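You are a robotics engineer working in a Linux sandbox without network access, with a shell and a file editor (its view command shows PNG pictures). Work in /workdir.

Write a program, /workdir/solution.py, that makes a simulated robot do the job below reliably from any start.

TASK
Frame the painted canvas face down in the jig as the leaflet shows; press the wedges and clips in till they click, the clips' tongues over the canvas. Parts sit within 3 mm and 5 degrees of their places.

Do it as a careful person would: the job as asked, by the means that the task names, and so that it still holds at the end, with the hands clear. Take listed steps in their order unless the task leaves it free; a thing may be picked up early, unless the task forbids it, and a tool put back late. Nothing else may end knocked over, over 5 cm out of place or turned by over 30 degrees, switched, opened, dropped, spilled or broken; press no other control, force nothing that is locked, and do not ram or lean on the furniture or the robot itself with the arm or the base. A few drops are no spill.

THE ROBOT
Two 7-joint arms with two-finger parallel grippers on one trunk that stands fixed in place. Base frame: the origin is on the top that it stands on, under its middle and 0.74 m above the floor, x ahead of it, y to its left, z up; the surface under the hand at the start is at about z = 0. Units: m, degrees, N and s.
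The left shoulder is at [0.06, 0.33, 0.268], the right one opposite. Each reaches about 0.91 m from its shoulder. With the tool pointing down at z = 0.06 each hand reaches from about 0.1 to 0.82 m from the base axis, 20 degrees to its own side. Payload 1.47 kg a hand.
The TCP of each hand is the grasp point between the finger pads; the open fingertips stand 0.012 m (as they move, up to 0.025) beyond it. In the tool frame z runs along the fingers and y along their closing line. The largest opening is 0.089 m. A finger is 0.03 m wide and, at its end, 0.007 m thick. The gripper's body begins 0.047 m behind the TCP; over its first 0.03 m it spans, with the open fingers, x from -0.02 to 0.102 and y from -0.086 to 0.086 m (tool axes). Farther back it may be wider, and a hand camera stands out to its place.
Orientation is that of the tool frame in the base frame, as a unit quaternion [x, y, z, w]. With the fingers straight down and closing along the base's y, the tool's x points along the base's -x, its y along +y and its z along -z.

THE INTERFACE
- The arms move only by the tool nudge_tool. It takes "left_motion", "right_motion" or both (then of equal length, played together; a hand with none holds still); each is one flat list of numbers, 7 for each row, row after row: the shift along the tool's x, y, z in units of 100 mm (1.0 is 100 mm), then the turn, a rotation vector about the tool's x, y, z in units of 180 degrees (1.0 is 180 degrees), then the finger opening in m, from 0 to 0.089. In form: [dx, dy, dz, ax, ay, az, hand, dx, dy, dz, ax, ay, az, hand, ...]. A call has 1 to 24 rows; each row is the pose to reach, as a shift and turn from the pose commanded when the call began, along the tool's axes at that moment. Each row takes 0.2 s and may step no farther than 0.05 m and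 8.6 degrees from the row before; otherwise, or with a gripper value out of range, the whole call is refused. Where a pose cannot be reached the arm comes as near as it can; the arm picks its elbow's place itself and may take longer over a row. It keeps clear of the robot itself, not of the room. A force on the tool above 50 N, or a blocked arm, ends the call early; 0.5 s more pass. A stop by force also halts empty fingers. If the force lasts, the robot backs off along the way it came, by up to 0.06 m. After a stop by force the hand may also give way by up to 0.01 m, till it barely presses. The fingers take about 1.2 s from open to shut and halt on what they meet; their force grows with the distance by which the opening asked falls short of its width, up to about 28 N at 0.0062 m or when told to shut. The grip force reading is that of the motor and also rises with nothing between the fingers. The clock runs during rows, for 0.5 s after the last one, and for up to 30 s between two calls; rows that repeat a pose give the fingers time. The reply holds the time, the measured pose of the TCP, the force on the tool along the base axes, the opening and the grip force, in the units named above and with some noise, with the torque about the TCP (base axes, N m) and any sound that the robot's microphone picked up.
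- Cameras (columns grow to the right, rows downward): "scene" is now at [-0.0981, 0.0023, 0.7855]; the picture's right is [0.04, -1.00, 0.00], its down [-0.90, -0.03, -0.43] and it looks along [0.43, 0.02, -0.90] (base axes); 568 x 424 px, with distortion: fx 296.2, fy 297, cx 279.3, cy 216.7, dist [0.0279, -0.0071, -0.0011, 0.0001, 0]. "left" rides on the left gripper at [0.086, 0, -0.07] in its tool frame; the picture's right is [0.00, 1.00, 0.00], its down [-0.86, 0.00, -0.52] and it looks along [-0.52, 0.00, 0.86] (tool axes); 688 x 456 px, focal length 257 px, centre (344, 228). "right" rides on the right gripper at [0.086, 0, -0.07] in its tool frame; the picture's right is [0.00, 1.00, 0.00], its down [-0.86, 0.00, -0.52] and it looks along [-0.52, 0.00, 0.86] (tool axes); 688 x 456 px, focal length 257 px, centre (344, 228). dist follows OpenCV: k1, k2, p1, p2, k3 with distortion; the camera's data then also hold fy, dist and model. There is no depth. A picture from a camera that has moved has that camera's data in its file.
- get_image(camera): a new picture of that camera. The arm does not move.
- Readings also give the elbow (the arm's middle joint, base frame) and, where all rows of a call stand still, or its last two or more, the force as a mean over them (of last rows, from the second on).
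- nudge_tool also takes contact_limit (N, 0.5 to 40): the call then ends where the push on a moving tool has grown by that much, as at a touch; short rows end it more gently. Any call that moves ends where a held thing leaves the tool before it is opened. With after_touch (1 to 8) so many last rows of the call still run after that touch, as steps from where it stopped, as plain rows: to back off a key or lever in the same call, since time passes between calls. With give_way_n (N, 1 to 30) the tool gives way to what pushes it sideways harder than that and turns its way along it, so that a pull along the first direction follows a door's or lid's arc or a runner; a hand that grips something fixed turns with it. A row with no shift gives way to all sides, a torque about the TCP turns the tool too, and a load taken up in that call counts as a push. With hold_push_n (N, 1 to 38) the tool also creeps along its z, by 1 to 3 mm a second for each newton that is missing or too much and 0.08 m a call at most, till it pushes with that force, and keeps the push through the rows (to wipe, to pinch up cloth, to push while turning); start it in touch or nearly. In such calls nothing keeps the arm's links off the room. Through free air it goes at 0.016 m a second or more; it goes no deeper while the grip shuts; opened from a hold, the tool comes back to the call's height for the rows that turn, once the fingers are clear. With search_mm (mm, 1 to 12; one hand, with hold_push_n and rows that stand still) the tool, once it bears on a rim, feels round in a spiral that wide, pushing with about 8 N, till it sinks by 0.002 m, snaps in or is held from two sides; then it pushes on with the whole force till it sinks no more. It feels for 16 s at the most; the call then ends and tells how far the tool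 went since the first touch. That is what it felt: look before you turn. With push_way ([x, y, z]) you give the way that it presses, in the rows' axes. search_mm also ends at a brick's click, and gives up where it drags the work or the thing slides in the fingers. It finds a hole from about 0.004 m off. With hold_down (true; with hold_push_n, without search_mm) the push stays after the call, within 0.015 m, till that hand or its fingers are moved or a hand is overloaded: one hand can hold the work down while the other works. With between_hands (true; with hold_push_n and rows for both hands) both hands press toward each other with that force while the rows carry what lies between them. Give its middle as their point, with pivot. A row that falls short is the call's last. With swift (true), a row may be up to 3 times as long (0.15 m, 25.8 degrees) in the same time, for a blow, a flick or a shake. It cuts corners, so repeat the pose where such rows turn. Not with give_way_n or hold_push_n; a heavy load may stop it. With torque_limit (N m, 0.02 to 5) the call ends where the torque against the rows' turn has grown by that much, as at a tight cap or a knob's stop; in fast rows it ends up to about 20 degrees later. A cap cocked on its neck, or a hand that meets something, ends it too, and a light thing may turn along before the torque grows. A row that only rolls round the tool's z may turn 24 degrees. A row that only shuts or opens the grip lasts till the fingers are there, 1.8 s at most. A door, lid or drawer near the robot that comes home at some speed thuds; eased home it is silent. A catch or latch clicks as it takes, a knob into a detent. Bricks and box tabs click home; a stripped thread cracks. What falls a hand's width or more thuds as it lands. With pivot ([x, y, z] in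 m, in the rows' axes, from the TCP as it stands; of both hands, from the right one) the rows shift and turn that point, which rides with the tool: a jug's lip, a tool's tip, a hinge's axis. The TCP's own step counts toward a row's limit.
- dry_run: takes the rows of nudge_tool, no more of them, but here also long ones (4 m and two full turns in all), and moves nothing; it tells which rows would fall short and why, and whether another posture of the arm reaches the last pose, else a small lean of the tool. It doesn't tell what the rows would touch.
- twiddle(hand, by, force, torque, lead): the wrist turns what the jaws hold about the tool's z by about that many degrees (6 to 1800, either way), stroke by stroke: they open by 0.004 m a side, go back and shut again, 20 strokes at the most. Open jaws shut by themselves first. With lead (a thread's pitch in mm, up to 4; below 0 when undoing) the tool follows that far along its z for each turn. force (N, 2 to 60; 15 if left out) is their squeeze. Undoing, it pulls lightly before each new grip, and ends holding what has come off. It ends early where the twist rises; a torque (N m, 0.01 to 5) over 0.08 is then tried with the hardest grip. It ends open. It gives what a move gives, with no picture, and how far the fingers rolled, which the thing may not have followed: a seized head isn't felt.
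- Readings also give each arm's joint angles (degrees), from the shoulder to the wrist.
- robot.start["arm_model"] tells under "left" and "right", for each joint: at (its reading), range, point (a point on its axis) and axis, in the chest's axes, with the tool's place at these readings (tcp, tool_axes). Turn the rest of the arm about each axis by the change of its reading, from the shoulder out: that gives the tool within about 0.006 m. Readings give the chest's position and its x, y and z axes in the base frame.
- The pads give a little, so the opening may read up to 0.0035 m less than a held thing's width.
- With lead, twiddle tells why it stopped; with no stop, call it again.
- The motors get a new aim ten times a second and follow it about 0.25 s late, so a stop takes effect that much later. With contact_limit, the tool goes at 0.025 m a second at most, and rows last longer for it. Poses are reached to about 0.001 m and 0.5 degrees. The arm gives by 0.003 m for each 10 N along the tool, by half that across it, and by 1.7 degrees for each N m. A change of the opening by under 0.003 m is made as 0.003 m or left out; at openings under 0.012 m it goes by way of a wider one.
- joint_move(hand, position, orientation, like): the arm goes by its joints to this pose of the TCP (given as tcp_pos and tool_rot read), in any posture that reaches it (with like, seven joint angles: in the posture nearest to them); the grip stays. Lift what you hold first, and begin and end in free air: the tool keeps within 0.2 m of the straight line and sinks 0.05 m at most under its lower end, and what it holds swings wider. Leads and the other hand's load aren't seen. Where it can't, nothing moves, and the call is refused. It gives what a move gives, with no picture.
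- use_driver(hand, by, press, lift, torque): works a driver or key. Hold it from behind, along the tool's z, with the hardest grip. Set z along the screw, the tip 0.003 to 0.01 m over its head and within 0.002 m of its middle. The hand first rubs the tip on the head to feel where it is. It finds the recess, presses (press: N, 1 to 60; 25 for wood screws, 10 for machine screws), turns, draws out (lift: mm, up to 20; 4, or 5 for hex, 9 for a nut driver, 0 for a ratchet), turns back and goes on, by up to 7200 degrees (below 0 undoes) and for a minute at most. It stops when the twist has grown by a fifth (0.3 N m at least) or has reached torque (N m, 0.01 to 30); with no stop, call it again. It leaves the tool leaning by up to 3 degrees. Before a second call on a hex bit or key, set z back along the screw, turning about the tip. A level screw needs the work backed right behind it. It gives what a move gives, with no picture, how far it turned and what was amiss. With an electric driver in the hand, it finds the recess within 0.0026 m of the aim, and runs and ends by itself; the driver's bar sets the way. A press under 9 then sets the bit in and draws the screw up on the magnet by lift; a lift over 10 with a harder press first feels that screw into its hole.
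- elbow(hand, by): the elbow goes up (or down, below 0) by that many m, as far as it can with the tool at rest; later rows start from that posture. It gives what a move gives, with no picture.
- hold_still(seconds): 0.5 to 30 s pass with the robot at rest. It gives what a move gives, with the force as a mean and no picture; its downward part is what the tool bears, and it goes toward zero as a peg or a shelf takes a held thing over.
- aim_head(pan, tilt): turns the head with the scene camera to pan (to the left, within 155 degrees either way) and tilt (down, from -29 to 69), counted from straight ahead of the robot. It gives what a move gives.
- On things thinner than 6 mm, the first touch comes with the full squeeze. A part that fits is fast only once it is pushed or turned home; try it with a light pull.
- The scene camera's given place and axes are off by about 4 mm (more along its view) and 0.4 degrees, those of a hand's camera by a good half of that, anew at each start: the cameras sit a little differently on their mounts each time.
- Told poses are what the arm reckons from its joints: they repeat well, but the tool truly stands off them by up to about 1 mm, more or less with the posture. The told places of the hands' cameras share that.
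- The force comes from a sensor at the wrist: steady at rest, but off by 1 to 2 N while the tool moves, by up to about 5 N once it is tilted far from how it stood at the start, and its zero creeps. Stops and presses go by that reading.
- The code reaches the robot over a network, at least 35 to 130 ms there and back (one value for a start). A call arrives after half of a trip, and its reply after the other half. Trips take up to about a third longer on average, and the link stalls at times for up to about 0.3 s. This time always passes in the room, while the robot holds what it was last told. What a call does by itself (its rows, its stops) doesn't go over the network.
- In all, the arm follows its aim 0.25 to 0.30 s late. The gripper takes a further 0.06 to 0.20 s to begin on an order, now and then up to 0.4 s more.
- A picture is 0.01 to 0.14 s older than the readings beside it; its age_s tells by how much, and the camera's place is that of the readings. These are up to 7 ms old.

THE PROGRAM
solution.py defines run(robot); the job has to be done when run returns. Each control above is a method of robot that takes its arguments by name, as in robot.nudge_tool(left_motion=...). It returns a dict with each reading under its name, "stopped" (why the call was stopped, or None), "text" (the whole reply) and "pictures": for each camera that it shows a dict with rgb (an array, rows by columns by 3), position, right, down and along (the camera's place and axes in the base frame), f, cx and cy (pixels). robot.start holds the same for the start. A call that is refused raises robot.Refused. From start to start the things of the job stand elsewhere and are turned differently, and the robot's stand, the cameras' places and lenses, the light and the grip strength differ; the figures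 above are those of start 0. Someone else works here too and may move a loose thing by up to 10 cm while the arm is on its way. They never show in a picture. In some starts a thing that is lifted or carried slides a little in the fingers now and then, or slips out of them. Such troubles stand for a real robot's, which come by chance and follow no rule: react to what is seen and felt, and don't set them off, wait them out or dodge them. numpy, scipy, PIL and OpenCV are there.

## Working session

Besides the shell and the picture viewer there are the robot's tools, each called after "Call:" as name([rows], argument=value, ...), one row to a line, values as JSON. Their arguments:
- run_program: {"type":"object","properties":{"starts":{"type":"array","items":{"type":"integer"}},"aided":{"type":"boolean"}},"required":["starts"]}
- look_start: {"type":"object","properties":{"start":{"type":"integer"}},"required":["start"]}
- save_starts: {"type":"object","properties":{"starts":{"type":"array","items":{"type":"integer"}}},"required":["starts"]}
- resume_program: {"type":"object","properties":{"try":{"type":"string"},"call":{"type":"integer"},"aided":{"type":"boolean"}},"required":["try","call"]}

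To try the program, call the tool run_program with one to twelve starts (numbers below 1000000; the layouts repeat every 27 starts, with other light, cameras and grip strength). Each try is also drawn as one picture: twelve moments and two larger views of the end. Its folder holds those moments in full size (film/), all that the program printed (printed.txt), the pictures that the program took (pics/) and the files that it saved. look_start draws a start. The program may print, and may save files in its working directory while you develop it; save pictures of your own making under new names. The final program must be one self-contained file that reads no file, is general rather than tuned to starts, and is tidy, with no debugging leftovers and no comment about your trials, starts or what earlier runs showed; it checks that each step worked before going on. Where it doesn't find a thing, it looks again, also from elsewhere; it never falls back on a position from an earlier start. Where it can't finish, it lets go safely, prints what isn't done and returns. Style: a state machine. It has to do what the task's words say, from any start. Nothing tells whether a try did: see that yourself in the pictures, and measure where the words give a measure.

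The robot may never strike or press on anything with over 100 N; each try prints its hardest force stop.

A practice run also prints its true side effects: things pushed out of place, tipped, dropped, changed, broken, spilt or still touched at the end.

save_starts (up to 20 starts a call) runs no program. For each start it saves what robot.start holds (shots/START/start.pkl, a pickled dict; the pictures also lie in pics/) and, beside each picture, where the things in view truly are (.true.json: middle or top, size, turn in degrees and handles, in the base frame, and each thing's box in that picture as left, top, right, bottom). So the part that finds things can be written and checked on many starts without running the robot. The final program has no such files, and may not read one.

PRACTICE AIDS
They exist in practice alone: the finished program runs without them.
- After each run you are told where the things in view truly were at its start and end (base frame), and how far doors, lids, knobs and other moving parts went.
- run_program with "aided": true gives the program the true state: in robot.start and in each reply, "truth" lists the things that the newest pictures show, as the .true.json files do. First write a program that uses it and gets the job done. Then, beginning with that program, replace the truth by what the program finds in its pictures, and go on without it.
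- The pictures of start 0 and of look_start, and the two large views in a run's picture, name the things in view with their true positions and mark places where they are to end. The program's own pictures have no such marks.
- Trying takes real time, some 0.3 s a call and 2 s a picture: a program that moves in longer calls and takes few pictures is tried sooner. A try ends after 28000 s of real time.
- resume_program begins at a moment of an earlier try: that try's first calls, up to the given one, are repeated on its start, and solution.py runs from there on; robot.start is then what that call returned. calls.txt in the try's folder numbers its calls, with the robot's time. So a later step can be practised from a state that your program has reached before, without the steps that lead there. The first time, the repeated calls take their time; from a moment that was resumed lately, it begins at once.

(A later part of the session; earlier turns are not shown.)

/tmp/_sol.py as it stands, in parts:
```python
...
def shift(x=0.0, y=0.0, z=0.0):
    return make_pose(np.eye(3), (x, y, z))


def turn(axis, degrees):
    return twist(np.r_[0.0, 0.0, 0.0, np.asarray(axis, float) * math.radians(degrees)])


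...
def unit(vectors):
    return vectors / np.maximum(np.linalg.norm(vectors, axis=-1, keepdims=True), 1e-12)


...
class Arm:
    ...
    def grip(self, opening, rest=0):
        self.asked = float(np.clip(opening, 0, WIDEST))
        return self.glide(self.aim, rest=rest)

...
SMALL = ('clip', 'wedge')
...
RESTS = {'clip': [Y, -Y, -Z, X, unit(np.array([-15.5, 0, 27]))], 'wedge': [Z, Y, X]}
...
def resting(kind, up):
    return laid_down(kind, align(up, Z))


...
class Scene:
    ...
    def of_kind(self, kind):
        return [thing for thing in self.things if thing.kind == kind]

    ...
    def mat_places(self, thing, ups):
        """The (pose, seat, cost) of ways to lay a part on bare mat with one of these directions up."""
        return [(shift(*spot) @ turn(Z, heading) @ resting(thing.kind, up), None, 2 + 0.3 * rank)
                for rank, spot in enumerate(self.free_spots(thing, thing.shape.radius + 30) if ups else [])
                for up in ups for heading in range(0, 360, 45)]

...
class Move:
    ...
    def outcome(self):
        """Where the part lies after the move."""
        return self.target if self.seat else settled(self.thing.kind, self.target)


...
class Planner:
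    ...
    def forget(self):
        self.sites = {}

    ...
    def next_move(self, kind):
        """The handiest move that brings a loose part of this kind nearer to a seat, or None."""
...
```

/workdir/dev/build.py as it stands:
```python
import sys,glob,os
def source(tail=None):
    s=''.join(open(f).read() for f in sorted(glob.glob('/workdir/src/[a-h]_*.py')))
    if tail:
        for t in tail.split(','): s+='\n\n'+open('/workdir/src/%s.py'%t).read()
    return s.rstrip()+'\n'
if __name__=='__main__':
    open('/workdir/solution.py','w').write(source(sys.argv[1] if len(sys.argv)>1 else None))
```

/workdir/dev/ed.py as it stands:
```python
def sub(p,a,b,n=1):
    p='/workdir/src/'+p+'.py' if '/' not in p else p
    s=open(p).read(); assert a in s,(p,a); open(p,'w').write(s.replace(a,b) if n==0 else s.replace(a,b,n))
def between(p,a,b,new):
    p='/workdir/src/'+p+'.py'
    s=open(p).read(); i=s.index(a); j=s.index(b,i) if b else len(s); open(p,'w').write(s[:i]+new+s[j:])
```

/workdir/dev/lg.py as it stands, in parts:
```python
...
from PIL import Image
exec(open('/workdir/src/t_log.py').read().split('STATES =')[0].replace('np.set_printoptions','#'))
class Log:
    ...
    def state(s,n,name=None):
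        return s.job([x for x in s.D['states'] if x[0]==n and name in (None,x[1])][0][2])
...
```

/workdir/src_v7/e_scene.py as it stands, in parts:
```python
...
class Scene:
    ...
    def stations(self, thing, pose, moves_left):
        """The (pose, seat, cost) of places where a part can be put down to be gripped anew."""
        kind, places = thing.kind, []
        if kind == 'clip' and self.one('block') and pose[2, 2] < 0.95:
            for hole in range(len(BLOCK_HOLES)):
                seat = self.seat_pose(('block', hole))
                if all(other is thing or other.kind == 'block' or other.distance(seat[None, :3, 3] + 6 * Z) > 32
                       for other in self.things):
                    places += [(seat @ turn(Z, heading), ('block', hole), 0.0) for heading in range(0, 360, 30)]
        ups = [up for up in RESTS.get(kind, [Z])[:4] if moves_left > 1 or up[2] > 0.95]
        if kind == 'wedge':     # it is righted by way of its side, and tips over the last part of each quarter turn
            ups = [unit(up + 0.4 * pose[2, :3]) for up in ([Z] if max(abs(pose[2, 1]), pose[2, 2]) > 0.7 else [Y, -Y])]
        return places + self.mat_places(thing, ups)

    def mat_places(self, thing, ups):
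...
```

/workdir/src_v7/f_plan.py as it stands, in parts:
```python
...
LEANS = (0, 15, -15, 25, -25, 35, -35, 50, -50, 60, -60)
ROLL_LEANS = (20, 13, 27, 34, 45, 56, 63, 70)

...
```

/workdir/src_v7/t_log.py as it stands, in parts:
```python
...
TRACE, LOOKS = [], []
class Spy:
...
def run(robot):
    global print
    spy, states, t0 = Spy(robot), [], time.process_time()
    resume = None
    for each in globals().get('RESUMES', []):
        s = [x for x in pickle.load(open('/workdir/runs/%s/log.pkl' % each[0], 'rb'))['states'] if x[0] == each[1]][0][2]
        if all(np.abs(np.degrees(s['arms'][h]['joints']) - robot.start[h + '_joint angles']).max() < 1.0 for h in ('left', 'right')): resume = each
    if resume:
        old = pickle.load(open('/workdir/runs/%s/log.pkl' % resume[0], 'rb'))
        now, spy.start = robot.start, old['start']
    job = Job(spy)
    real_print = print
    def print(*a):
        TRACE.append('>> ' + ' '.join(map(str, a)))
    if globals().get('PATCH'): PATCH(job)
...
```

```bash
cd /workdir/dev; cat p1.py | head -50; python3 - <<'P'
from ed import *
sub('e_scene',"""        ups = [up for up in RESTS.get(kind, [Z])[:4] if moves_left > 1 or up[2] > 0.95]
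        if kind == 'wedge':     # it is righted by way of its side, and tips over the last part of each quarter turn
            ups = [unit(up + 0.4 * pose[2, :3]) for up in ([Z] if max(abs(pose[2, 1]), pose[2, 2]) > 0.7 else [Y, -Y])]
        return places + self.mat_places(thing, ups)
""","""        # A small part is righted by way of its side, and tips over the last part of each quarter turn.
        up = pose[2, :3]
        rests = {'wedge': [Z] if max(abs(up[1]), up[2]) > 0.7 else [Y, -Y], 'clip': [Y, -Y] * (moves_left > 1)}
        return places + self.mat_places(thing, [unit(rest + 0.4 * up) for rest in rests[kind]] if kind in SMALL else [Z])
""")
sub('f_plan',"ROLL_LEANS = (20, 13, 27, 34, 45, 56, 63, 70)","ROLL_LEANS = (20, 13, 27, 34, 45, 56, 63, 70, 0)")
P
python3 build.py t_log,t_x
cat > t76.py <<'P'
from lg import *
import time
L=Log('050_start25')
for up in RESTS['clip']:
  for h in (0,70,200):
    j=L.state(405,'choose');sc,pl=j.scene,j.planner
    t=[t for t in sc.of_kind('clip') if t.loose][0]
    t.pose=shift(*((220,290),(480,180),(200,-350))[(0,70,200).index(h)])@turn(Z,h)@resting('clip',up)
    out='%s %d'%(up.round(1),h);t0=time.time()
    for k in range(6):
        pl.forget();m=pl.next_move('clip')
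        if not m: out+=' STUCK';break
        lean=[round(math.degrees(math.acos(-(p@m.grip.pose)[2,2]))) for p in (t.pose,m.target)]
        out+=' |%s%s w%.0f l%s c%.1f%s'%(m.arm.name[0],m.seat or m.outcome[2,:3].round(1),m.grip.width,lean,m.cost,' ROUGH'*m.grip.pinch.rough)
        t.pose,t.seat=m.outcome,m.seat
        if t.framed: break
    print(out,'T%.0f'%(time.time()-t0))
P
python3 t76.py
```

```text
from tr import *
def layout(k):
    vs,T=start_views(k);arms=[v.arm for v in vs];sc=Scene(arms);rng=np.random.default_rng(k)
    for t in T:
        kk,P=truth_pose(t)
        if kk=='clip': P=shift(P[0,3],P[1,3])@turn(Z,rng.uniform(0,360))@resting('clip',Y*rng.choice([-1,1]))
        if kk in SHAPES: sc.things.append(Thing(kk,P,1,seat=FIXED if kk=='pad' else None))
    b=sc.one('block').pose[:3,3];sc.things.append(Thing('jig',shift(b[0]-45,b[1]-420),1))
    sc.on_mat=(sc.cells[:,0]<700)&(sc.cells[:,1]<b[1]+230)&(sc.cells[:,1]>b[1]-1050)
    for a in arms:
        a.joints=a.postures(shift(300, a.side * 620, 330) @ turn(Z, 180 + a.side * 50) @ DOWNWARD)[0];a.pose=a.forward(a.joints[None])[0][0]
    return sc
if __name__=='__main__':
  for k in map(int,sys.argv[1:]):
    sc=layout(k);pl=Planner(sc);print('==',k,sc.one('jig').middle,sc.missing());t0=time.time()
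    park={a:a.joints for a in sc.arms}
    for kind in ('moulding','wedge','canvas','clip'):
        for _ in range(20):
            loose=[t for t in sc.of_kind(kind) if not t.seat or t.seat[0]=='block']
            if not loose or (kind!='moulding' and len([t for t in sc.of_kind('moulding') if t.seat])<4): break
            t=time.time();pl.forget();m=None
            for n in (1,2,3,4):
                ms=[]
                for th in loose:
                    ms+=filter(None,[pl.chain(th,th.pose,sc.open_seats(th),n)])
                    if ms: break
                if ms: m=ms[0];break
            if not m: print('STUCK',kind,[t.middle for t in loose],round(time.time()-t,1));break
            t1=time.time();a=m.arm;a.width=m.grip.width
            try:
                p1=pl.path(a,m.pick,pl.outline(a));a.joints=m.pick
                p2=pl.path(a,m.place,pl.outline(a,(m.thing.shape,inverse(m.grip.pose))),[m.thing],True)
            except Trouble as e: print(e);p1=p2=[]
            a.joints=park[a]
            lean=[round(math.degrees(math.acos(-(p@m.grip.pose)[2,2]))) for p in (m.thing.pose,m.target)]
            print(kind[:4],m.thing.middle.round(),'n',n,a.name[0],m.seat or m.target[:2,3].round(),'w',m.grip.width,'lean',lean,'short %.1f cost %.1f'%(m.grip.short,m.cost),'q3',np.degrees([m.pick[2],m.place[2]]).round(),'hops',len(p1),len(p2),'t %.1f %.1f'%(t1-t,time.time()-t1))
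            m.thing.pose,m.thing.seat=m.target,m.seat
    print('total',round(time.time()-t0))
[0. 1. 0.] 0 |r('block', 1) w36 l[27, 63] c7.3 |l('clip', 2) w16 l[0, 0] c0.5 T4
[0. 1. 0.] 70 |l[0. 1. 0.] w36 l[0, 0] c10.0 |r('block', 1) w36 l[20, 70] c4.8 |l('clip', 2) w16 l[0, 0] c0.5 T6
[0. 1. 0.] 200 |r[0. 1. 0.] w36 l[60, 60] c13.4 |r('block', 1) w36 l[20, 70] c4.1 |l('clip', 2) w16 l[0, 0] c0.5 T6
[-0. -1. -0.] 0 |l('block', 1) w36 l[63, 27] c10.2 |l('clip', 2) w16 l[0, 0] c0.4 T5
[-0. -1. -0.] 70 |r('block', 1) w36 l[20, 70] c3.9 |l('clip', 2) w16 l[0, 0] c0.4 T2
[-0. -1. -0.] 200 |r('block', 1) w36 l[27, 63] c7.1 |l('clip', 2) w16 l[0, 0] c0.4 T2
[-0. -0. -1.] 0 |r[ 0.  0. -1.] w16 l[15, 15] c7.1 ROUGH |l[0. 1. 0.] w36 l[0, 68] c11.8 |r('block', 1) w36 l[20, 70] c4.5 |l('clip', 2) w16 l[0, 0] c0.5 T10
[-0. -0. -1.] 70 |l[ 0. -1.  0.] w36 l[0, 68] c12.7 |l('block', 1) w36 l[20, 70] c4.5 |l('clip', 2) w16 l[0, 0] c0.4 T6
[-0. -0. -1.] 200 |l[ 0.  0. -1.] w16 l[15, 15] c9.3 ROUGH |l[0. 1. 0.] w36 l[0, 68] c12.3 |r('block', 1) w36 l[20, 70] c4.5 |l('clip', 2) w16 l[0, 0] c0.5 T12
[1. 0. 0.] 0 |r[1. 0. 0.] w16 l[15, 15] c4.7 ROUGH |r('block', 1) w16 l[20, 70] c3.5 |l('clip', 2) w16 l[0, 0] c0.6 T6
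[1. 0. 0.] 70 |l[1. 0. 0.] w16 l[0, 0] c2.3 ROUGH |r('block', 1) w16 l[20, 70] c4.1 |l('clip', 2) w16 l[0, 0] c0.6 T4
[1. 0. 0.] 200 |r('block', 1) w16 l[20, 70] c5.1 |l('clip', 2) w16 l[0, 0] c0.6 T2
[-0.5  0.   0.9] 0 |r('clip', 2) w16 l[15, 15] c1.3 T1
[-0.5  0.   0.9] 70 |l('clip', 2) w16 l[30, 0] c0.8 T1
[-0.5  0.   0.9] 200 |r[-0.5  0.   0.9] w16 l[25, 25] c7.8 ROUGH |r('clip', 2) w16 l[15, 15] c1.0 T10
```

```bash
cd /workdir/dev; cat ../src/t_y.py; cat ../src/t_slip.py; cat > ../src/t_y.py <<'P'
RESUMES=[('050_start25',386,'choose')]
def STOP(job,name): return job.troubles>8 or job.sweeps>1 or job.plans>90
P
python3 build.py t_log,t_y; grep -n "^38[5-7]" ../runs/050_start25/calls.txt | cut -c1-100; sed -n 225,330p ../runs/050_start26/trace.txt | grep -v "^[0-9]* look" | cut -c1-120 | head -5; grep -n "@157\|@226" ../runs/050_start26/trace.txt
```

```text
def STOP(job,name):
    job.scene.things=[t for t in job.scene.things if t.middle[0]>-30]
    if not job.scene.upset: job.scene.upset=True;job.count=0
    job.count+=name=='gauge'
    if name=='choose':
        ws=sorted([t for t in job.scene.of_kind('wedge') if t.loose],key=lambda t:t.middle[0])
        for k,t in enumerate(ws):
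            t.tumbled=k==job.count%2;t.failures=0
            if t.pose[2,2]<-.9: t.pose=t.pose@OVERTURNED
        if name=='choose' and job.count in(2,3,6,7) and job.site: job.planner.banned+=[job.site]
    return job.troubles>6 or job.sweeps>1 or job.plans>30 or job.count>10 or name=='feel'
RESUMES=[('039_start18',196,'choose')]
def STOP(job,name): return job.troubles>14 or job.sweeps>2 or job.plans>90
def PATCH(job):
    rng=np.random.default_rng(int(time.time()));sight=job.sight
    when={k:rng.integers(1,COUNTS[k]+1) if rng.random()<SHARE else 0 for k in STEPS}
    def slip():
        m=job.move;arm=m.arm;kind=m.thing.kind
        if m.seat and m.seat[0]==kind and job.undone(kind)==when[kind]:
            when[kind]=0;d=(job.scene.one('jig').middle-m.thing.middle)*rng.uniform(0,0.9)+rng.normal(size=3)*18;d[2]=0
            pose=shift(*d)@arm.aim
            if job.planner.site(arm,pose,m.grip.width,[m.thing],0.0):
                arm.glide(pose)
            print('Trouble: SLIP',kind,apply(arm.pose@job.held,m.thing.shape.middle).round())
            arm.grip(m.grip.width+25);job.check_hold()
        return sight()
    job.sight=slip
SHARE=1.0
385:385 703.4 s nudge_tool
386:386 705.3 s joint_move
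387:387 708.1 s joint_move
== press @152 cpu25
153 t250 nudge r  p[ 393.2 -110.6  102.8] F[-0.4  0.4 -0.4] w0.0  
154 t251 joint r  p[ 393.8 -110.2   73. ] F[-0.4  0.3 -0.9] w0.0  
155 t255 nudge r cont=2.0 p[ 393.5 -110.5   59.2] F[-0.7 -0.1  0.2] w0.0 TOUCH 
>> touch 2.1
233:== choose @157 cpu27
234:== approach @157 cpu28 wedge [410.  73.   8.]->('wedge', 2) left w12 cost0.9
355:== choose @226 cpu30
356:== approach @226 cpu32 wedge [242. 162.   8.]->('wedge', 0) right w12 cost1.0
```

Call:
resume_program(try="050_start25", call=386, aided=true)

```text
start 25: the program crashed; ended at 704 s after 0 calls; force stops 0; side effects: none; picture: runs/051_start25/film.png
truly, at the start (base frame, m): frame molding middle [0.237, 0.111, 0.009], turned 9.0 degrees; frame molding middle [0.339, 0.183, 0.009], turned -1.0 degrees; frame molding middle [0.22, -0.238, 0.009], turned -1.0 degrees; frame molding middle [0.307, -0.322, 0.009], turned 5.0 degrees; painted canvas middle [0.283, -0.497, 0.013], turned -75.0 degrees; corner wedge middle [0.505, 0.353, 0.008], turned -81.0 degrees; canvas clip middle [0.211, 0.253, 0.008], turned 143.0 degrees; corner wedge middle [0.454, 0.418, 0.008], turned -179.0 degrees; canvas clip middle [0.148, 0.409, 0.008], turned 29.0 degrees; corner wedge middle [0.353, 0.255, 0.008], turned 38.0 degrees; canvas clip middle [0.141, 0.481, 0.008], turned 173.0 degrees; corner wedge middle [0.298, 0.475, 0.008], turned -176.0 degrees; canvas clip middle [0.222, 0.315, 0.01], turned -103.0 degrees; framing leaflet middle [0.558, -0.106, 0.133], turned -91.0 degrees; blue watercolor pan middle [0.285, 0.958, 0.008], turned -84.0 degrees; brush rest middle [0.365, 1.0, 0.007], turned -90.0 degrees
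truly, at the end (base frame, m): frame molding middle [0.167, -0.05, 0.021], turned -90.0 degrees; frame molding middle [0.256, -0.139, 0.021], turned 0.0 degrees; frame molding middle [0.256, 0.038, 0.021], turned 180.0 degrees; frame molding middle [0.344, -0.05, 0.021], turned 90.0 degrees; painted canvas middle [0.255, -0.05, 0.028], turned 0.0 degrees; corner wedge middle [0.344, 0.039, 0.027], turned -89.0 degrees; canvas clip middle [0.256, 0.032, 0.031], turned -180.0 degrees; corner wedge middle [0.167, 0.039, 0.027], turned -180.0 degrees; canvas clip middle [0.256, -0.132, 0.031], turned 0.0 degrees; corner wedge middle [0.345, -0.139, 0.027], turned 0.0 degrees; canvas clip middle [0.337, -0.05, 0.031], turned 91.0 degrees; corner wedge middle [0.167, -0.139, 0.027], turned -91.0 degrees; canvas clip middle [0.222, 0.315, 0.01], turned -103.0 degrees; clip block middle [0.312, 0.345, 0.007], turned -99.0 degrees; felt pad middle [0.282, -0.497, 0.002], turned -75.0 degrees; framing leaflet middle [0.558, -0.106, 0.133], turned -91.0 degrees
Traceback (most recent call last):
  File "solution.py", line 2351, in run
    job = Job(spy)
  File "solution.py", line 1801, in __init__
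    self.arms = [Arm(robot, name) for name in ('right', 'left')]
                 ~~~^^^^^^^^^^^^^
  File "solution.py", line 702, in __init__
    self.mount = inverse(self.pose) @ camera_pose(start['pictures'][name])
                                                  ~~~~~~~~~~~~~~~~~^^^^^^
KeyError: 'right'
```

Call:
resume_program(try="050_start25", call=384, aided=true)

```text
start 25: the program crashed; ended at 696 s after 0 calls; force stops 0; side effects: none; picture: runs/052_start25/film.png
truly, at the start (base frame, m): frame molding middle [0.237, 0.111, 0.009], turned 9.0 degrees; frame molding middle [0.339, 0.183, 0.009], turned -1.0 degrees; frame molding middle [0.22, -0.238, 0.009], turned -1.0 degrees; frame molding middle [0.307, -0.322, 0.009], turned 5.0 degrees; painted canvas middle [0.283, -0.497, 0.013], turned -75.0 degrees; corner wedge middle [0.505, 0.353, 0.008], turned -81.0 degrees; canvas clip middle [0.211, 0.253, 0.008], turned 143.0 degrees; corner wedge middle [0.454, 0.418, 0.008], turned -179.0 degrees; canvas clip middle [0.148, 0.409, 0.008], turned 29.0 degrees; corner wedge middle [0.353, 0.255, 0.008], turned 38.0 degrees; canvas clip middle [0.141, 0.481, 0.008], turned 173.0 degrees; corner wedge middle [0.298, 0.475, 0.008], turned -176.0 degrees; canvas clip middle [0.222, 0.315, 0.01], turned -103.0 degrees; framing leaflet middle [0.558, -0.106, 0.133], turned -91.0 degrees; blue watercolor pan middle [0.285, 0.958, 0.008], turned -84.0 degrees; brush rest middle [0.365, 1.0, 0.007], turned -90.0 degrees
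truly, at the end (base frame, m): frame molding middle [0.167, -0.05, 0.021], turned -90.0 degrees; frame molding middle [0.256, -0.139, 0.021], turned 0.0 degrees; frame molding middle [0.256, 0.038, 0.021], turned 180.0 degrees; frame molding middle [0.344, -0.05, 0.021], turned 90.0 degrees; painted canvas middle [0.255, -0.05, 0.028], turned 0.0 degrees; corner wedge middle [0.344, 0.039, 0.027], turned -89.0 degrees; canvas clip middle [0.256, 0.032, 0.031], turned -180.0 degrees; corner wedge middle [0.167, 0.039, 0.027], turned -180.0 degrees; canvas clip middle [0.256, -0.132, 0.031], turned 0.0 degrees; corner wedge middle [0.345, -0.139, 0.027], turned 0.0 degrees; canvas clip middle [0.337, -0.05, 0.031], turned 91.0 degrees; corner wedge middle [0.167, -0.139, 0.027], turned -91.0 degrees; canvas clip middle [0.222, 0.315, 0.01], turned -103.0 degrees; framing leaflet middle [0.558, -0.106, 0.133], turned -91.0 degrees; felt pad middle [0.282, -0.497, 0.002], turned -75.0 degrees
Traceback (most recent call last):
  File "solution.py", line 2351, in run
    job = Job(spy)
  File "solution.py", line 1801, in __init__
    self.arms = [Arm(robot, name) for name in ('right', 'left')]
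                 ~~~^^^^^^^^^^^^^
  File "solution.py", line 702, in __init__
    self.mount = inverse(self.pose) @ camera_pose(start['pictures'][name])
                                                  ~~~~~~~~~~~~~~~~~^^^^^^
KeyError: 'right'
```

```bash
cd /workdir/dev; sed -n 234,355p ../runs/050_start26/trace.txt | grep ">>\|TOUCH" | cut -c1-120 | head -50; grep -n ">> sits moulding\|>> square" ../runs/050_start26/trace.txt;  awk '/== approach @250/,/== approach @274/' ../runs/050_start26/trace.txt | grep ">>"; awk '/== approach @101/,/== approach @134/' ../runs/050_start26/trace.txt | cut -c1-130
```

```text
>> held wedge [-2.21  0.    2.06 -0.   -0.   -0.  ] 0.65 err [0.   0.   0.44]
169 t285 nudge l cont=2.0 p[ 210.1 -107.9   57.9] F[-0.3  0.3  0.4] w11.8 TOUCH 
>> feel -2.5 [-0.3  0.3  0.4]
172 t290 nudge l cont=8.0 p[ 216.8 -111.    54.7] F[-0.3  0.7  0.9] w11.8 TOUCH 
>> gap wedge ('wedge', 2) 0 6.8 2.2 [-0.3  0.7  0.9]
>> held wedge [ 0.2  -0.   -0.19  0.   -0.   -0.  ] 0.58 err [ 0.49  0.55 -0.12]
176 t297 nudge l cont=2.0 p[ 211.6 -105.6   57.7] F[0.  0.2 0.6] w11.8 TOUCH 
>> feel -0.4 [0.  0.2 0.6]
179 t302 nudge l cont=8.0 p[ 216.8 -110.5   54.5] F[-0.2  0.9  0.8] w11.8 TOUCH 
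>> gap wedge ('wedge', 2) 1 6.8 2.2 [-0.2  0.9  0.8]
182 t308 nudge l cont=8.0 p[ 216.5 -110.3   54.6] F[-0.3  0.5  0.4] w11.8 TOUCH 
>> gap wedge ('wedge', 2) 2 6.9 2.2 [-0.3  0.5  0.4]
185 t313 nudge l cont=8.0 p[ 217.5 -111.5   57.8] F[-0.7  0.2  0.8] w11.8 TOUCH 
>> gap wedge ('wedge', 2) 3 10.1 2.2 [-0.7  0.2  0.8]
188 t319 nudge l cont=8.0 p[ 215.9 -110.1   54.6] F[0.1 0.  1. ] w11.8 TOUCH 
>> gap wedge ('wedge', 2) 4 6.9 2.2 [0.1 0.  1. ]
>> held wedge [ 0.04 -0.   -0.04  0.   -0.    0.  ] 0.6 err [ 0.47  0.66 -0.15]
192 t326 nudge l cont=2.0 p[ 211.  -105.5   56.1] F[-0.4  0.3  0.3] w11.8 TOUCH 
>> feel -1.9 [-0.4  0.3  0.3]
195 t330 nudge l cont=8.0 p[ 218.9 -110.4   55.9] F[-0.2  0.3  0.6] w11.8 TOUCH 
>> gap wedge ('wedge', 2) 5 9.8 2.2 [-0.2  0.3  0.6]
198 t336 nudge l cont=8.0 p[ 216.5 -109.8   54.7] F[-0.4  0.5  0.8] w11.8 TOUCH 
>> gap wedge ('wedge', 2) 6 8.6 2.2 [-0.4  0.5  0.8]
201 t341 nudge l cont=8.0 p[ 218.1 -109.1   56.2] F[-0.4  0.7  0.6] w11.8 TOUCH 
>> gap wedge ('wedge', 2) 7 10.1 2.2 [-0.4  0.7  0.6]
204 t346 nudge l cont=8.0 p[ 218.6 -108.6   55.9] F[-0.6  0.   0.5] w11.8 TOUCH 
>> gap wedge ('wedge', 2) 8 9.8 2.2 [-0.6  0.   0.5]
>> held wedge [-0.73  0.    0.7   0.   -0.    0.  ] 0.53 err [-0.36  0.44  0.13]
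208 t352 nudge l cont=2.0 p[ 212.2 -104.8   56. ] F[-0.3  0.4  0.5] w11.8 TOUCH 
>> feel 0.6 [-0.3  0.4  0.5]
211 t357 nudge l cont=8.0 p[ 216.6 -111.    54.6] F[-0.3  0.8  0.8] w11.8 TOUCH 
>> gap wedge ('wedge', 2) 9 8.5 2.2 [-0.3  0.8  0.8]
214 t362 nudge l cont=8.0 p[ 215.4 -109.4   56.2] F[-0.3  0.4  0.1] w11.8 TOUCH 
>> gap wedge ('wedge', 2) 10 10.1 2.2 [-0.3  0.4  0.1]
217 t367 nudge l cont=8.0 p[ 218.2 -112.2   56.1] F[-0.3  0.2  0.4] w11.8 TOUCH 
>> gap wedge ('wedge', 2) 11 10.0 2.2 [-0.3  0.2  0.4]
>> Trouble: the wedge does not go into its seat
>> held wedge [-0.35 -0.02  0.34  0.   -0.01 -0.  ] 0.82 err [0.26 0.34 0.17]
223 t378 nudge l cont=3.0 p[411.1  73.6  27. ] F[-0.5  0.1  0.5] w11.8 TOUCH 
>> put True [ -0.12  -0.22  -0.     0.    -0.   179.97] 0.86
78:>> sits moulding [ 0.38  0.01  0.   -0.   -0.    0.02] 0.4 0.84 1.0
107:>> sits moulding [-0.12  0.06  0.   -0.   -0.   -0.09] 0.3 0.86 1.0
136:>> sits moulding [-0.28  0.29 -0.    0.    0.   -0.25] 0.8 0.87 0.98
191:>> sits moulding [ 0.2  -0.13  0.   -0.    0.   -0.17] 0.5 0.81 0.99
218:>> square [ 0.43  0.59 -0.  ] [-0.6  0.1  0.1] stopped in row 3 (right hand): the force on the tool changed by as much as was asked; the commanded pose now lies on the row's line, as far along as the tool got
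383:>> square [ 0.26 -0.06 -0.  ] [-0.6 -0.4  0.3] None
424:>> square [-0.62  0.55 -0.  ] [1.2 0.  2.6] None
466:>> square [-1.34 -0.11 -0.  ] [1.  2.2 0.7] None
874:>> sits moulding [-0.38  0.14  0.   -0.    0.    0.19] 0.6 0.84 0.52
875:>> sits moulding [-0.39 -0.02  0.   -0.    0.   -0.01] 0.4 0.88 0.52
876:>> sits moulding [-0.52  0.2  -0.    0.   -0.    0.03] 0.6 0.86 0.43
878:>> sits moulding [ 0.91  0.33 -0.    0.   -0.   -0.26] 1.3 0.85 0.17
>> held wedge [ 0.1   0.01  0.1  -0.    0.07  0.  ] 0.77 err [0.26 0.34 0.17]
>> feel -1.1 [-0.3  0.2  0.5]
>> gap wedge ('wedge', 2) 0 1.9 2.2 [-0.8  1.1  2.8]
>> square [-0.62  0.55 -0.  ] [1.2 0.  2.6] None
>> touch 0.8
>> 24.0 -0.7 [-4.  10.5 25.1] 1
== approach @101 cpu19 moulding [ 228. -481.    9.]->[  80. -658.] right w30 cost6.5
102 t169 nudge r  p[ 309.3 -290.9   95.7] F[ 0.   0.  -0.4] w39.6  
103 t173 joint r  p[ 233.3 -482.9   83. ] F[-0.3  0.1 -0.3] w39.6  
104 look right
== grasp @104 cpu20
105 t175 nudge r  p[ 232.4 -483.1   67.6] F[-0.3  0.  -0.5] w39.6  
106 t178 nudge r cont=3.0 p[ 232.9 -484.    34.7] F[ 0.1  0.1 -0.5] w39.6  
107 look right
108 t180 nudge r  p[ 233.  -484.1   34.8] F[ 0.   0.1 -0.1] w30.0  
== carry @108 cpu20
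109 t181 nudge r  p[ 232.6 -484.    64.8] F[ 0.1  0.  -1.4] w30.0  
110 t184 joint r  p[  86.  -641.3   83.4] F[-0.3 -0.3 -0.6] w28.5  
== sight @110 cpu21
111 look right
>> held moulding [  6.27  -0.    -0.49  -0.   -22.98   0.  ] 0.19 err [-0.21  1.89 -1.24]
>> Trouble: the moulding is not held as it should be
== recover @111 cpu21
== carry @111 cpu21
112 t185 nudge r  p[  85.9 -641.2   86.8] F[ 0.  -0.4 -0.4] w0.0 stopped in row 1 (right hand): the held thing left the tool; the 
>> Trouble: the moulding is not in the fingers
== recover @112 cpu21
113 t186 nudge r  p[  85.9 -641.1   86.6] F[-0.2 -0.2 -0.3] w38.9  
114 t188 nudge r  p[  85.4 -641.6  109. ] F[-0.2 -0.1 -0.2] w38.9  
115 look right
== choose @115 cpu21
== approach @115 cpu22 moulding [  81. -640.    9.]->('moulding', 3) right w30 cost2.5
116 t190 nudge r  p[  85.4 -641.5  109. ] F[-0.4 -0.1 -0.3] w38.9  
117 t192 joint r  p[  76.1 -642.2   82.8] F[-0.4 -0.1 -0.2] w38.9  
118 look right
== grasp @118 cpu22
119 t194 nudge r  p[  76.4 -641.8   68.3] F[-0.7  0.2  0. ] w38.9  
120 t197 nudge r cont=3.0 p[  76.2 -642.2   35.5] F[-0.6 -0.3 -0.1] w38.9  
121 look right
122 t199 nudge r  p[  76.2 -642.2   35.6] F[-0.5 -0.3  0.1] w30.0  
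== carry @122 cpu22
123 t200 nudge r  p[  76.3 -642.3   64.5] F[-0.4  0.1 -0.9] w30.0  
124 t201 joint r  p[ 146.3 -640.8   94.2] F[-0.6  0.1 -0.7] w30.0  
125 t205 joint r  p[ 212.4 -193.3   95.2] F[-0.1 -0.2 -0.9] w30.0  
== sight @125 cpu22
126 look right
>> held moulding [-0.4   0.   -3.85  0.    0.56  0.  ] 0.89 err [-0.21  1.89 -1.24]
== insert @126 cpu23
127 t206 joint r  p[ 208.5 -194.6   79.4] F[-0.4 -0.4 -1.1] w30.0  
128 t208 nudge r cont=3.0 p[ 208.8 -194.7   59.7] F[ 0.  -0.2 -0.7] w30.0  
129 t210 nudge r cont=10 p[ 212.4 -194.7   59.8] F[-0.8 -1.2 -1.3] w30.0  
130 t212 nudge r cont=6.0 p[ 212.9 -194.7   51.5] F[-1.1 -1.8  3.3] w30.0  
>> gap moulding ('moulding', 3) 0 0.2 0.0 [-1.1 -1.8  3.3]
== release @130 cpu23
131 t214 nudge r  p[ 212.9 -194.7   51.6] F[-0.4 -0.7  0.1] w30.0  
132 t214 nudge r  p[ 212.9 -194.7   51.5] F[-0.3 -0.6  0.1] w39.2  
133 t216 nudge r  p[ 212.6 -194.5   99.4] F[-0.2 -0.2 -0.5] w39.2  
== check @133 cpu23
134 look right
>> sits moulding [ 0.2  -0.13  0.   -0.    0.   -0.17] 0.5 0.81 0.99
== choose @134 cpu23
== approach @134 cpu24 wedge [354.  83.   8.]->('wedge', 1) right w12 cost0.9
```

```bash
cd /workdir/dev; sed -n 380,388p ../runs/050_start25/calls.txt; sed -n 606,619p ../runs/050_start25/trace.txt | cut -c1-120; grep -c REFUSED ../runs/050_start25/trace.txt; grep REFUSED ../runs/050_start25/trace.txt | cut -c1-200; tail -3 ../solution.py; ls -la ../runs/052_start25
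```

```text
380 688.4 s nudge_tool
381 689.4 s joint_move
382 693.6 s nudge_tool
383 696.0 s nudge_tool
384 697.6 s nudge_tool
385 703.4 s nudge_tool
386 705.3 s joint_move
387 708.1 s joint_move
388 711.0 s joint_move
>> sits clip [ 0.78  0.12 -0.    0.    0.    1.26] 1.2 0.69 1.0
== choose @381 cpu54
== press @381 cpu54
382 t688 nudge l  p[ 255.4 -141.4  101.1] F[0.  0.2 0.5] w0.0  
383 t689 joint l  p[ 254.7 -141.6   81.3] F[-0.2  0.2  0.7] w0.0  
384 t694 nudge l cont=2.0 p[ 254.8 -141.8   66.2] F[0.1 0.3 1. ] w0.0 TOUCH 
>> touch 1.0
385 t696 nudge l hold=24.0 push=[2.5441742023082454e-09, -6.2789762024799894e-09, 1.0] p[ 255.  -142.4   64.6] F[-5.1 12
>> 24.0 -0.6 [-5.1 12.6 25.3] 1
386 t698 nudge l  p[ 254.6 -141.   112.9] F[-0.2  0.2  0.3] w0.0  
== choose @386 cpu57
== approach @386 cpu61 clip [220. 315.  10.]->[270. 140.] right w16 cost8.7
387 t703 nudge r  p[ 300.8 -621.7  330.2] F[-0.2 -0.7 -0.3] w24.8  
388 t705 joint l  p[363.6 262.3 221.1] F[0.2 0.1 0.9] w0.0  
2
248 joint_move REFUSED it found no way there; nothing moved
290 joint_move REFUSED it found no way there; nothing moved

RESUMES=[('050_start25',386,'choose')]
def STOP(job,name): return job.troubles>8 or job.sweeps>1 or job.plans>90
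total 1400
drwxr-xr-x  3 agent agent    4096 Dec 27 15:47 .
drwxr-xr-x 85 agent agent    4096 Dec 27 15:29 ..
-rw-r--r--  1 agent agent    8605 Jan  1  1970 calls.txt
drwxr-xr-x  2 agent agent    4096 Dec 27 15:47 film
-rw-r--r--  1 agent agent 1270786 Jan  1  1970 film.png
-rw-r--r--  1 agent agent     666 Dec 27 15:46 printed.txt
-rw-r--r--  1 agent agent  127719 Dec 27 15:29 solution.py
```

```bash
cd /workdir/runs; tail -4 052_start25/calls.txt; tail -4 051_start25/calls.txt; head -3 050_start25/calls.txt; sed -n 246,250p 050_start25/calls.txt; grep -n "^24[6-9] \|^250 " 050_start25/trace.txt | cut -c1-100;  grep -n "^28[8-9] \|^29[0-3] " 050_start25/trace.txt | cut -c1-100; sed -n 286,292p 050_start25/calls.txt
```

```text
381 688.2 s joint_move
382 692.3 s nudge_tool
383 694.7 s nudge_tool
384 696.3 s nudge_tool
383 694.7 s nudge_tool
384 696.3 s nudge_tool
385 702.1 s nudge_tool
386 704.2 s joint_move
1 1.2 s nudge_tool
2 3.4 s nudge_tool
3 4.7 s nudge_tool
246 443.9 s nudge_tool
247 445.1 s nudge_tool
248 447.7 s joint_move
249 450.0 s joint_move
250 450.1 s get_image
378:246 t444 nudge l  p[152.8 490.   27.9] F[-0.2  0.6  1.7] w36.1  
380:247 t445 nudge l  p[152.7 489.5  58.5] F[-0.1  0.3  1. ] w36.1  
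381:248 joint_move REFUSED it found no way there; nothing moved
382:249 t448 joint l  p[253.4 430.8  69.6] F[0.1 1.1 1.8] w36.1  
383:250 t450 joint l  p[383.8 354.3  83.8] F[0.  1.5 1.9] w36.1  
450:288 t518 nudge l  p[226.1 253.8  28.5] F[-0.4  0.4  1.6] w36.1  
452:289 t519 nudge l  p[226.5 253.9  58.6] F[-0.3  0.1  1.2] w36.1  
453:290 joint_move REFUSED it found no way there; nothing moved
454:291 t522 joint l  p[268. 308.  64.] F[-0.9 -0.6  0.6] w36.1  
455:292 t524 joint l  p[395.6 310.3  84.3] F[-1.  -0.8 -1. ] w36.1  
457:293 look left
286 516.1 s nudge_tool
287 517.8 s nudge_tool
288 519.0 s nudge_tool
289 521.5 s joint_move
290 523.7 s joint_move
291 523.8 s get_image
292 525.3 s nudge_tool
```

```bash
cd /workdir/dev; python3 - <<'P'
s=open('/workdir/src/t_log.py').read()
old="        if all(np.abs(np.degrees(s['arms'][h]['joints']) - robot.start[h + '_joint angles']).max() < 1.0 for h in ('left', 'right')): resume = each"
new="        off = [np.abs(np.degrees(s['arms'][h]['joints']) - robot.start[h + '_joint angles']).max() for h in ('left', 'right')]\n        if len(RESUMES) == 1 or max(off) < 3.0: resume = each; TRACE.append('resume off %s' % off)"
assert old in s
open('/workdir/src/t_log.py','w').write(s.replace(old,new))
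P
python3 build.py t_log,t_y
```

```text
(no output)
```

Call:
resume_program(try="050_start25", call=384, aided=true)

```text
start 25: the program ran to its end; ended at 858 s after 86 calls; force stops 0; side effects: none; picture: runs/053_start25/film.png
truly, at the start (base frame, m): frame molding middle [0.237, 0.111, 0.009], turned 9.0 degrees; frame molding middle [0.339, 0.183, 0.009], turned -1.0 degrees; frame molding middle [0.22, -0.238, 0.009], turned -1.0 degrees; frame molding middle [0.307, -0.322, 0.009], turned 5.0 degrees; painted canvas middle [0.283, -0.497, 0.013], turned -75.0 degrees; corner wedge middle [0.505, 0.353, 0.008], turned -81.0 degrees; canvas clip middle [0.211, 0.253, 0.008], turned 143.0 degrees; corner wedge middle [0.454, 0.418, 0.008], turned -179.0 degrees; canvas clip middle [0.148, 0.409, 0.008], turned 29.0 degrees; corner wedge middle [0.353, 0.255, 0.008], turned 38.0 degrees; canvas clip middle [0.141, 0.481, 0.008], turned 173.0 degrees; corner wedge middle [0.298, 0.475, 0.008], turned -176.0 degrees; canvas clip middle [0.222, 0.315, 0.01], turned -103.0 degrees; framing leaflet middle [0.558, -0.106, 0.133], turned -91.0 degrees; blue watercolor pan middle [0.285, 0.958, 0.008], turned -84.0 degrees; brush rest middle [0.365, 1.0, 0.007], turned -90.0 degrees
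truly, at the end (base frame, m): frame molding middle [0.167, -0.051, 0.021], turned -90.0 degrees; frame molding middle [0.255, -0.139, 0.021], turned 0.0 degrees; frame molding middle [0.256, 0.038, 0.021], turned -180.0 degrees; frame molding middle [0.344, -0.05, 0.021], turned 90.0 degrees; painted canvas middle [0.255, -0.05, 0.028], turned 0.0 degrees; corner wedge middle [0.344, 0.039, 0.027], turned -89.0 degrees; canvas clip middle [0.256, 0.032, 0.031], turned -180.0 degrees; corner wedge middle [0.167, 0.039, 0.027], turned -180.0 degrees; canvas clip middle [0.255, -0.132, 0.031], turned 0.0 degrees; corner wedge middle [0.344, -0.139, 0.027], turned 0.0 degrees; canvas clip middle [0.337, -0.05, 0.031], turned 91.0 degrees; corner wedge middle [0.167, -0.14, 0.027], turned -91.0 degrees; canvas clip middle [0.174, -0.051, 0.031], turned -90.0 degrees; felt pad middle [0.282, -0.497, 0.002], turned -75.0 degrees; clip block middle [0.312, 0.345, 0.007], turned -99.0 degrees

calls 472 looks 13 cpu 15 troubles 0
```

```bash
cd /workdir/dev; ./ts.sh '053*'; grep ">>\|resume\|TOUCH" ../runs/053*/trace.txt | cut -c1-130 | head -50
```

```text
053_start25  |386 cl(220,315)>mat r16 c8.7 |405 cl(279,140)>mat l36 c11.8 |422 cl(285,145)>bl1 r36 c4.6 |443 cl(327,339)>cl2 l16 c0.5 
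resume off [np.float64(2.3), np.float64(0.40000000000000013)]
>> resumed ('050_start25', 386, 'choose')
394 t716 nudge r cont=3.0 p[232.2 312.9  31.3] F[-0.6 -0.8  0.8] w24.8 TOUCH 
>> held clip [0. 0. 0. 0. 0. 0.] 1.0 err [ 0.79 -1.47  0.34]
402 t731 nudge r cont=3.0 p[269.9 138.9  32.3] F[-0.5 -0.6  0.2] w16.1 TOUCH 
>> put True [-0.9  -0.47  0.    0.    0.    0.25] 0.79
>> held clip [-0.16 -0.55 -0.59 -0.02  0.02 -0.01] 0.66 err [-0.13 -1.05 -0.27]
419 t762 nudge l cont=3.0 p[288.8 147.2  24.6] F[0.4 1.8 4.5] w36.1 TOUCH 
>> put True [  0.01  -6.12  -4.85 -21.8    1.29  -0.25] 0.88
>> held clip [-0.02  0.11 -0.05  0.01  0.01  0.03] 0.67 err [ 0.79 -1.47  0.34]
436 t793 nudge r cont=2.0 p[341.9 319.6  41.8] F[-0.5  0.   0.5] w36.1 TOUCH 
>> feel 0.0 [-0.5  0.   0.5]
>> gap clip ('block', 1) 0 3.1 3.4 [-0.3  0.  -0.3]
>> put True [-0.16 -0.75 -0.   -0.    0.   -0.75] 0.83
>> held clip [ 0.02  0.03  0.07  0.    0.25 -0.  ] 0.77 err [-0.13 -1.05 -0.27]
456 t827 nudge l cont=2.0 p[163.3 -40.8  62.6] F[-0.3  0.4  0.9] w16.1 TOUCH 
>> feel -0.1 [-0.3  0.4  0.9]
>> gap clip ('clip', 2) 0 1.0 0.0 [-0.6  0.6  4.7]
>> sits clip [ 0.56 -0.77  0.   -0.    0.    0.13] 1.0 0.76 1.0
465 t845 nudge l cont=2.0 p[163.6 -48.6  66.4] F[-0.2  0.5  1. ] w0.0 TOUCH 
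>> touch 1.3
>> 24.0 -0.1 [-1.7  9.5 23.8] 1
>> sits moulding [-0.    0.51  0.   -0.    0.    0.11] 0.7 0.78 0.44
>> sits moulding [-0.28  0.63 -0.    0.    0.    0.01] 0.7 0.64 0.73
>> sits canvas [-0.03  1.08 -0.    0.    0.    0.11] 1.2 0.71 0.94
>> sits moulding [ 0.9   0.24 -0.    0.    0.   -0.17] 1.1 0.78 0.3
>> sits moulding [ 1.13  0.16 -0.    0.    0.   -0.08] 1.2 0.64 0.43
>> sits wedge [ 1.54 -1.18  0.    0.   -0.    0.57] 2.1 0.88 0.59
>> sits wedge [ 0.07  1.26  0.    0.    0.   -0.75] 1.4 0.88 0.59
>> sits wedge [-0.04  0.45 -0.    0.   -0.    0.48] 0.5 0.89 0.6
>> sits wedge [-0.1   0.51  0.    0.    0.   -1.32] 0.8 0.9 0.61
>> sits clip [ 0.22  0.99  0.   -0.    0.    0.28] 1.2 0.0 0.0
>> sits clip [-0.41  0.39  0.   -0.   -0.    0.1 ] 0.6 0.71 1.0
>> sits clip [-0.25  1.21 -0.   -0.    0.    0.  ] 1.2 0.73 1.0
>> sits clip [ 0.29 -0.81  0.   -0.    0.    0.06] 0.9 0.83 1.0
```

```bash
cd /workdir; rm -rf src_v8; cp -r src src_v8; cd dev; python3 build.py t_log,t_x; df -h /workdir | tail -1
```

```text
/dev/vda        252G  3.9G   78G   5% /
```

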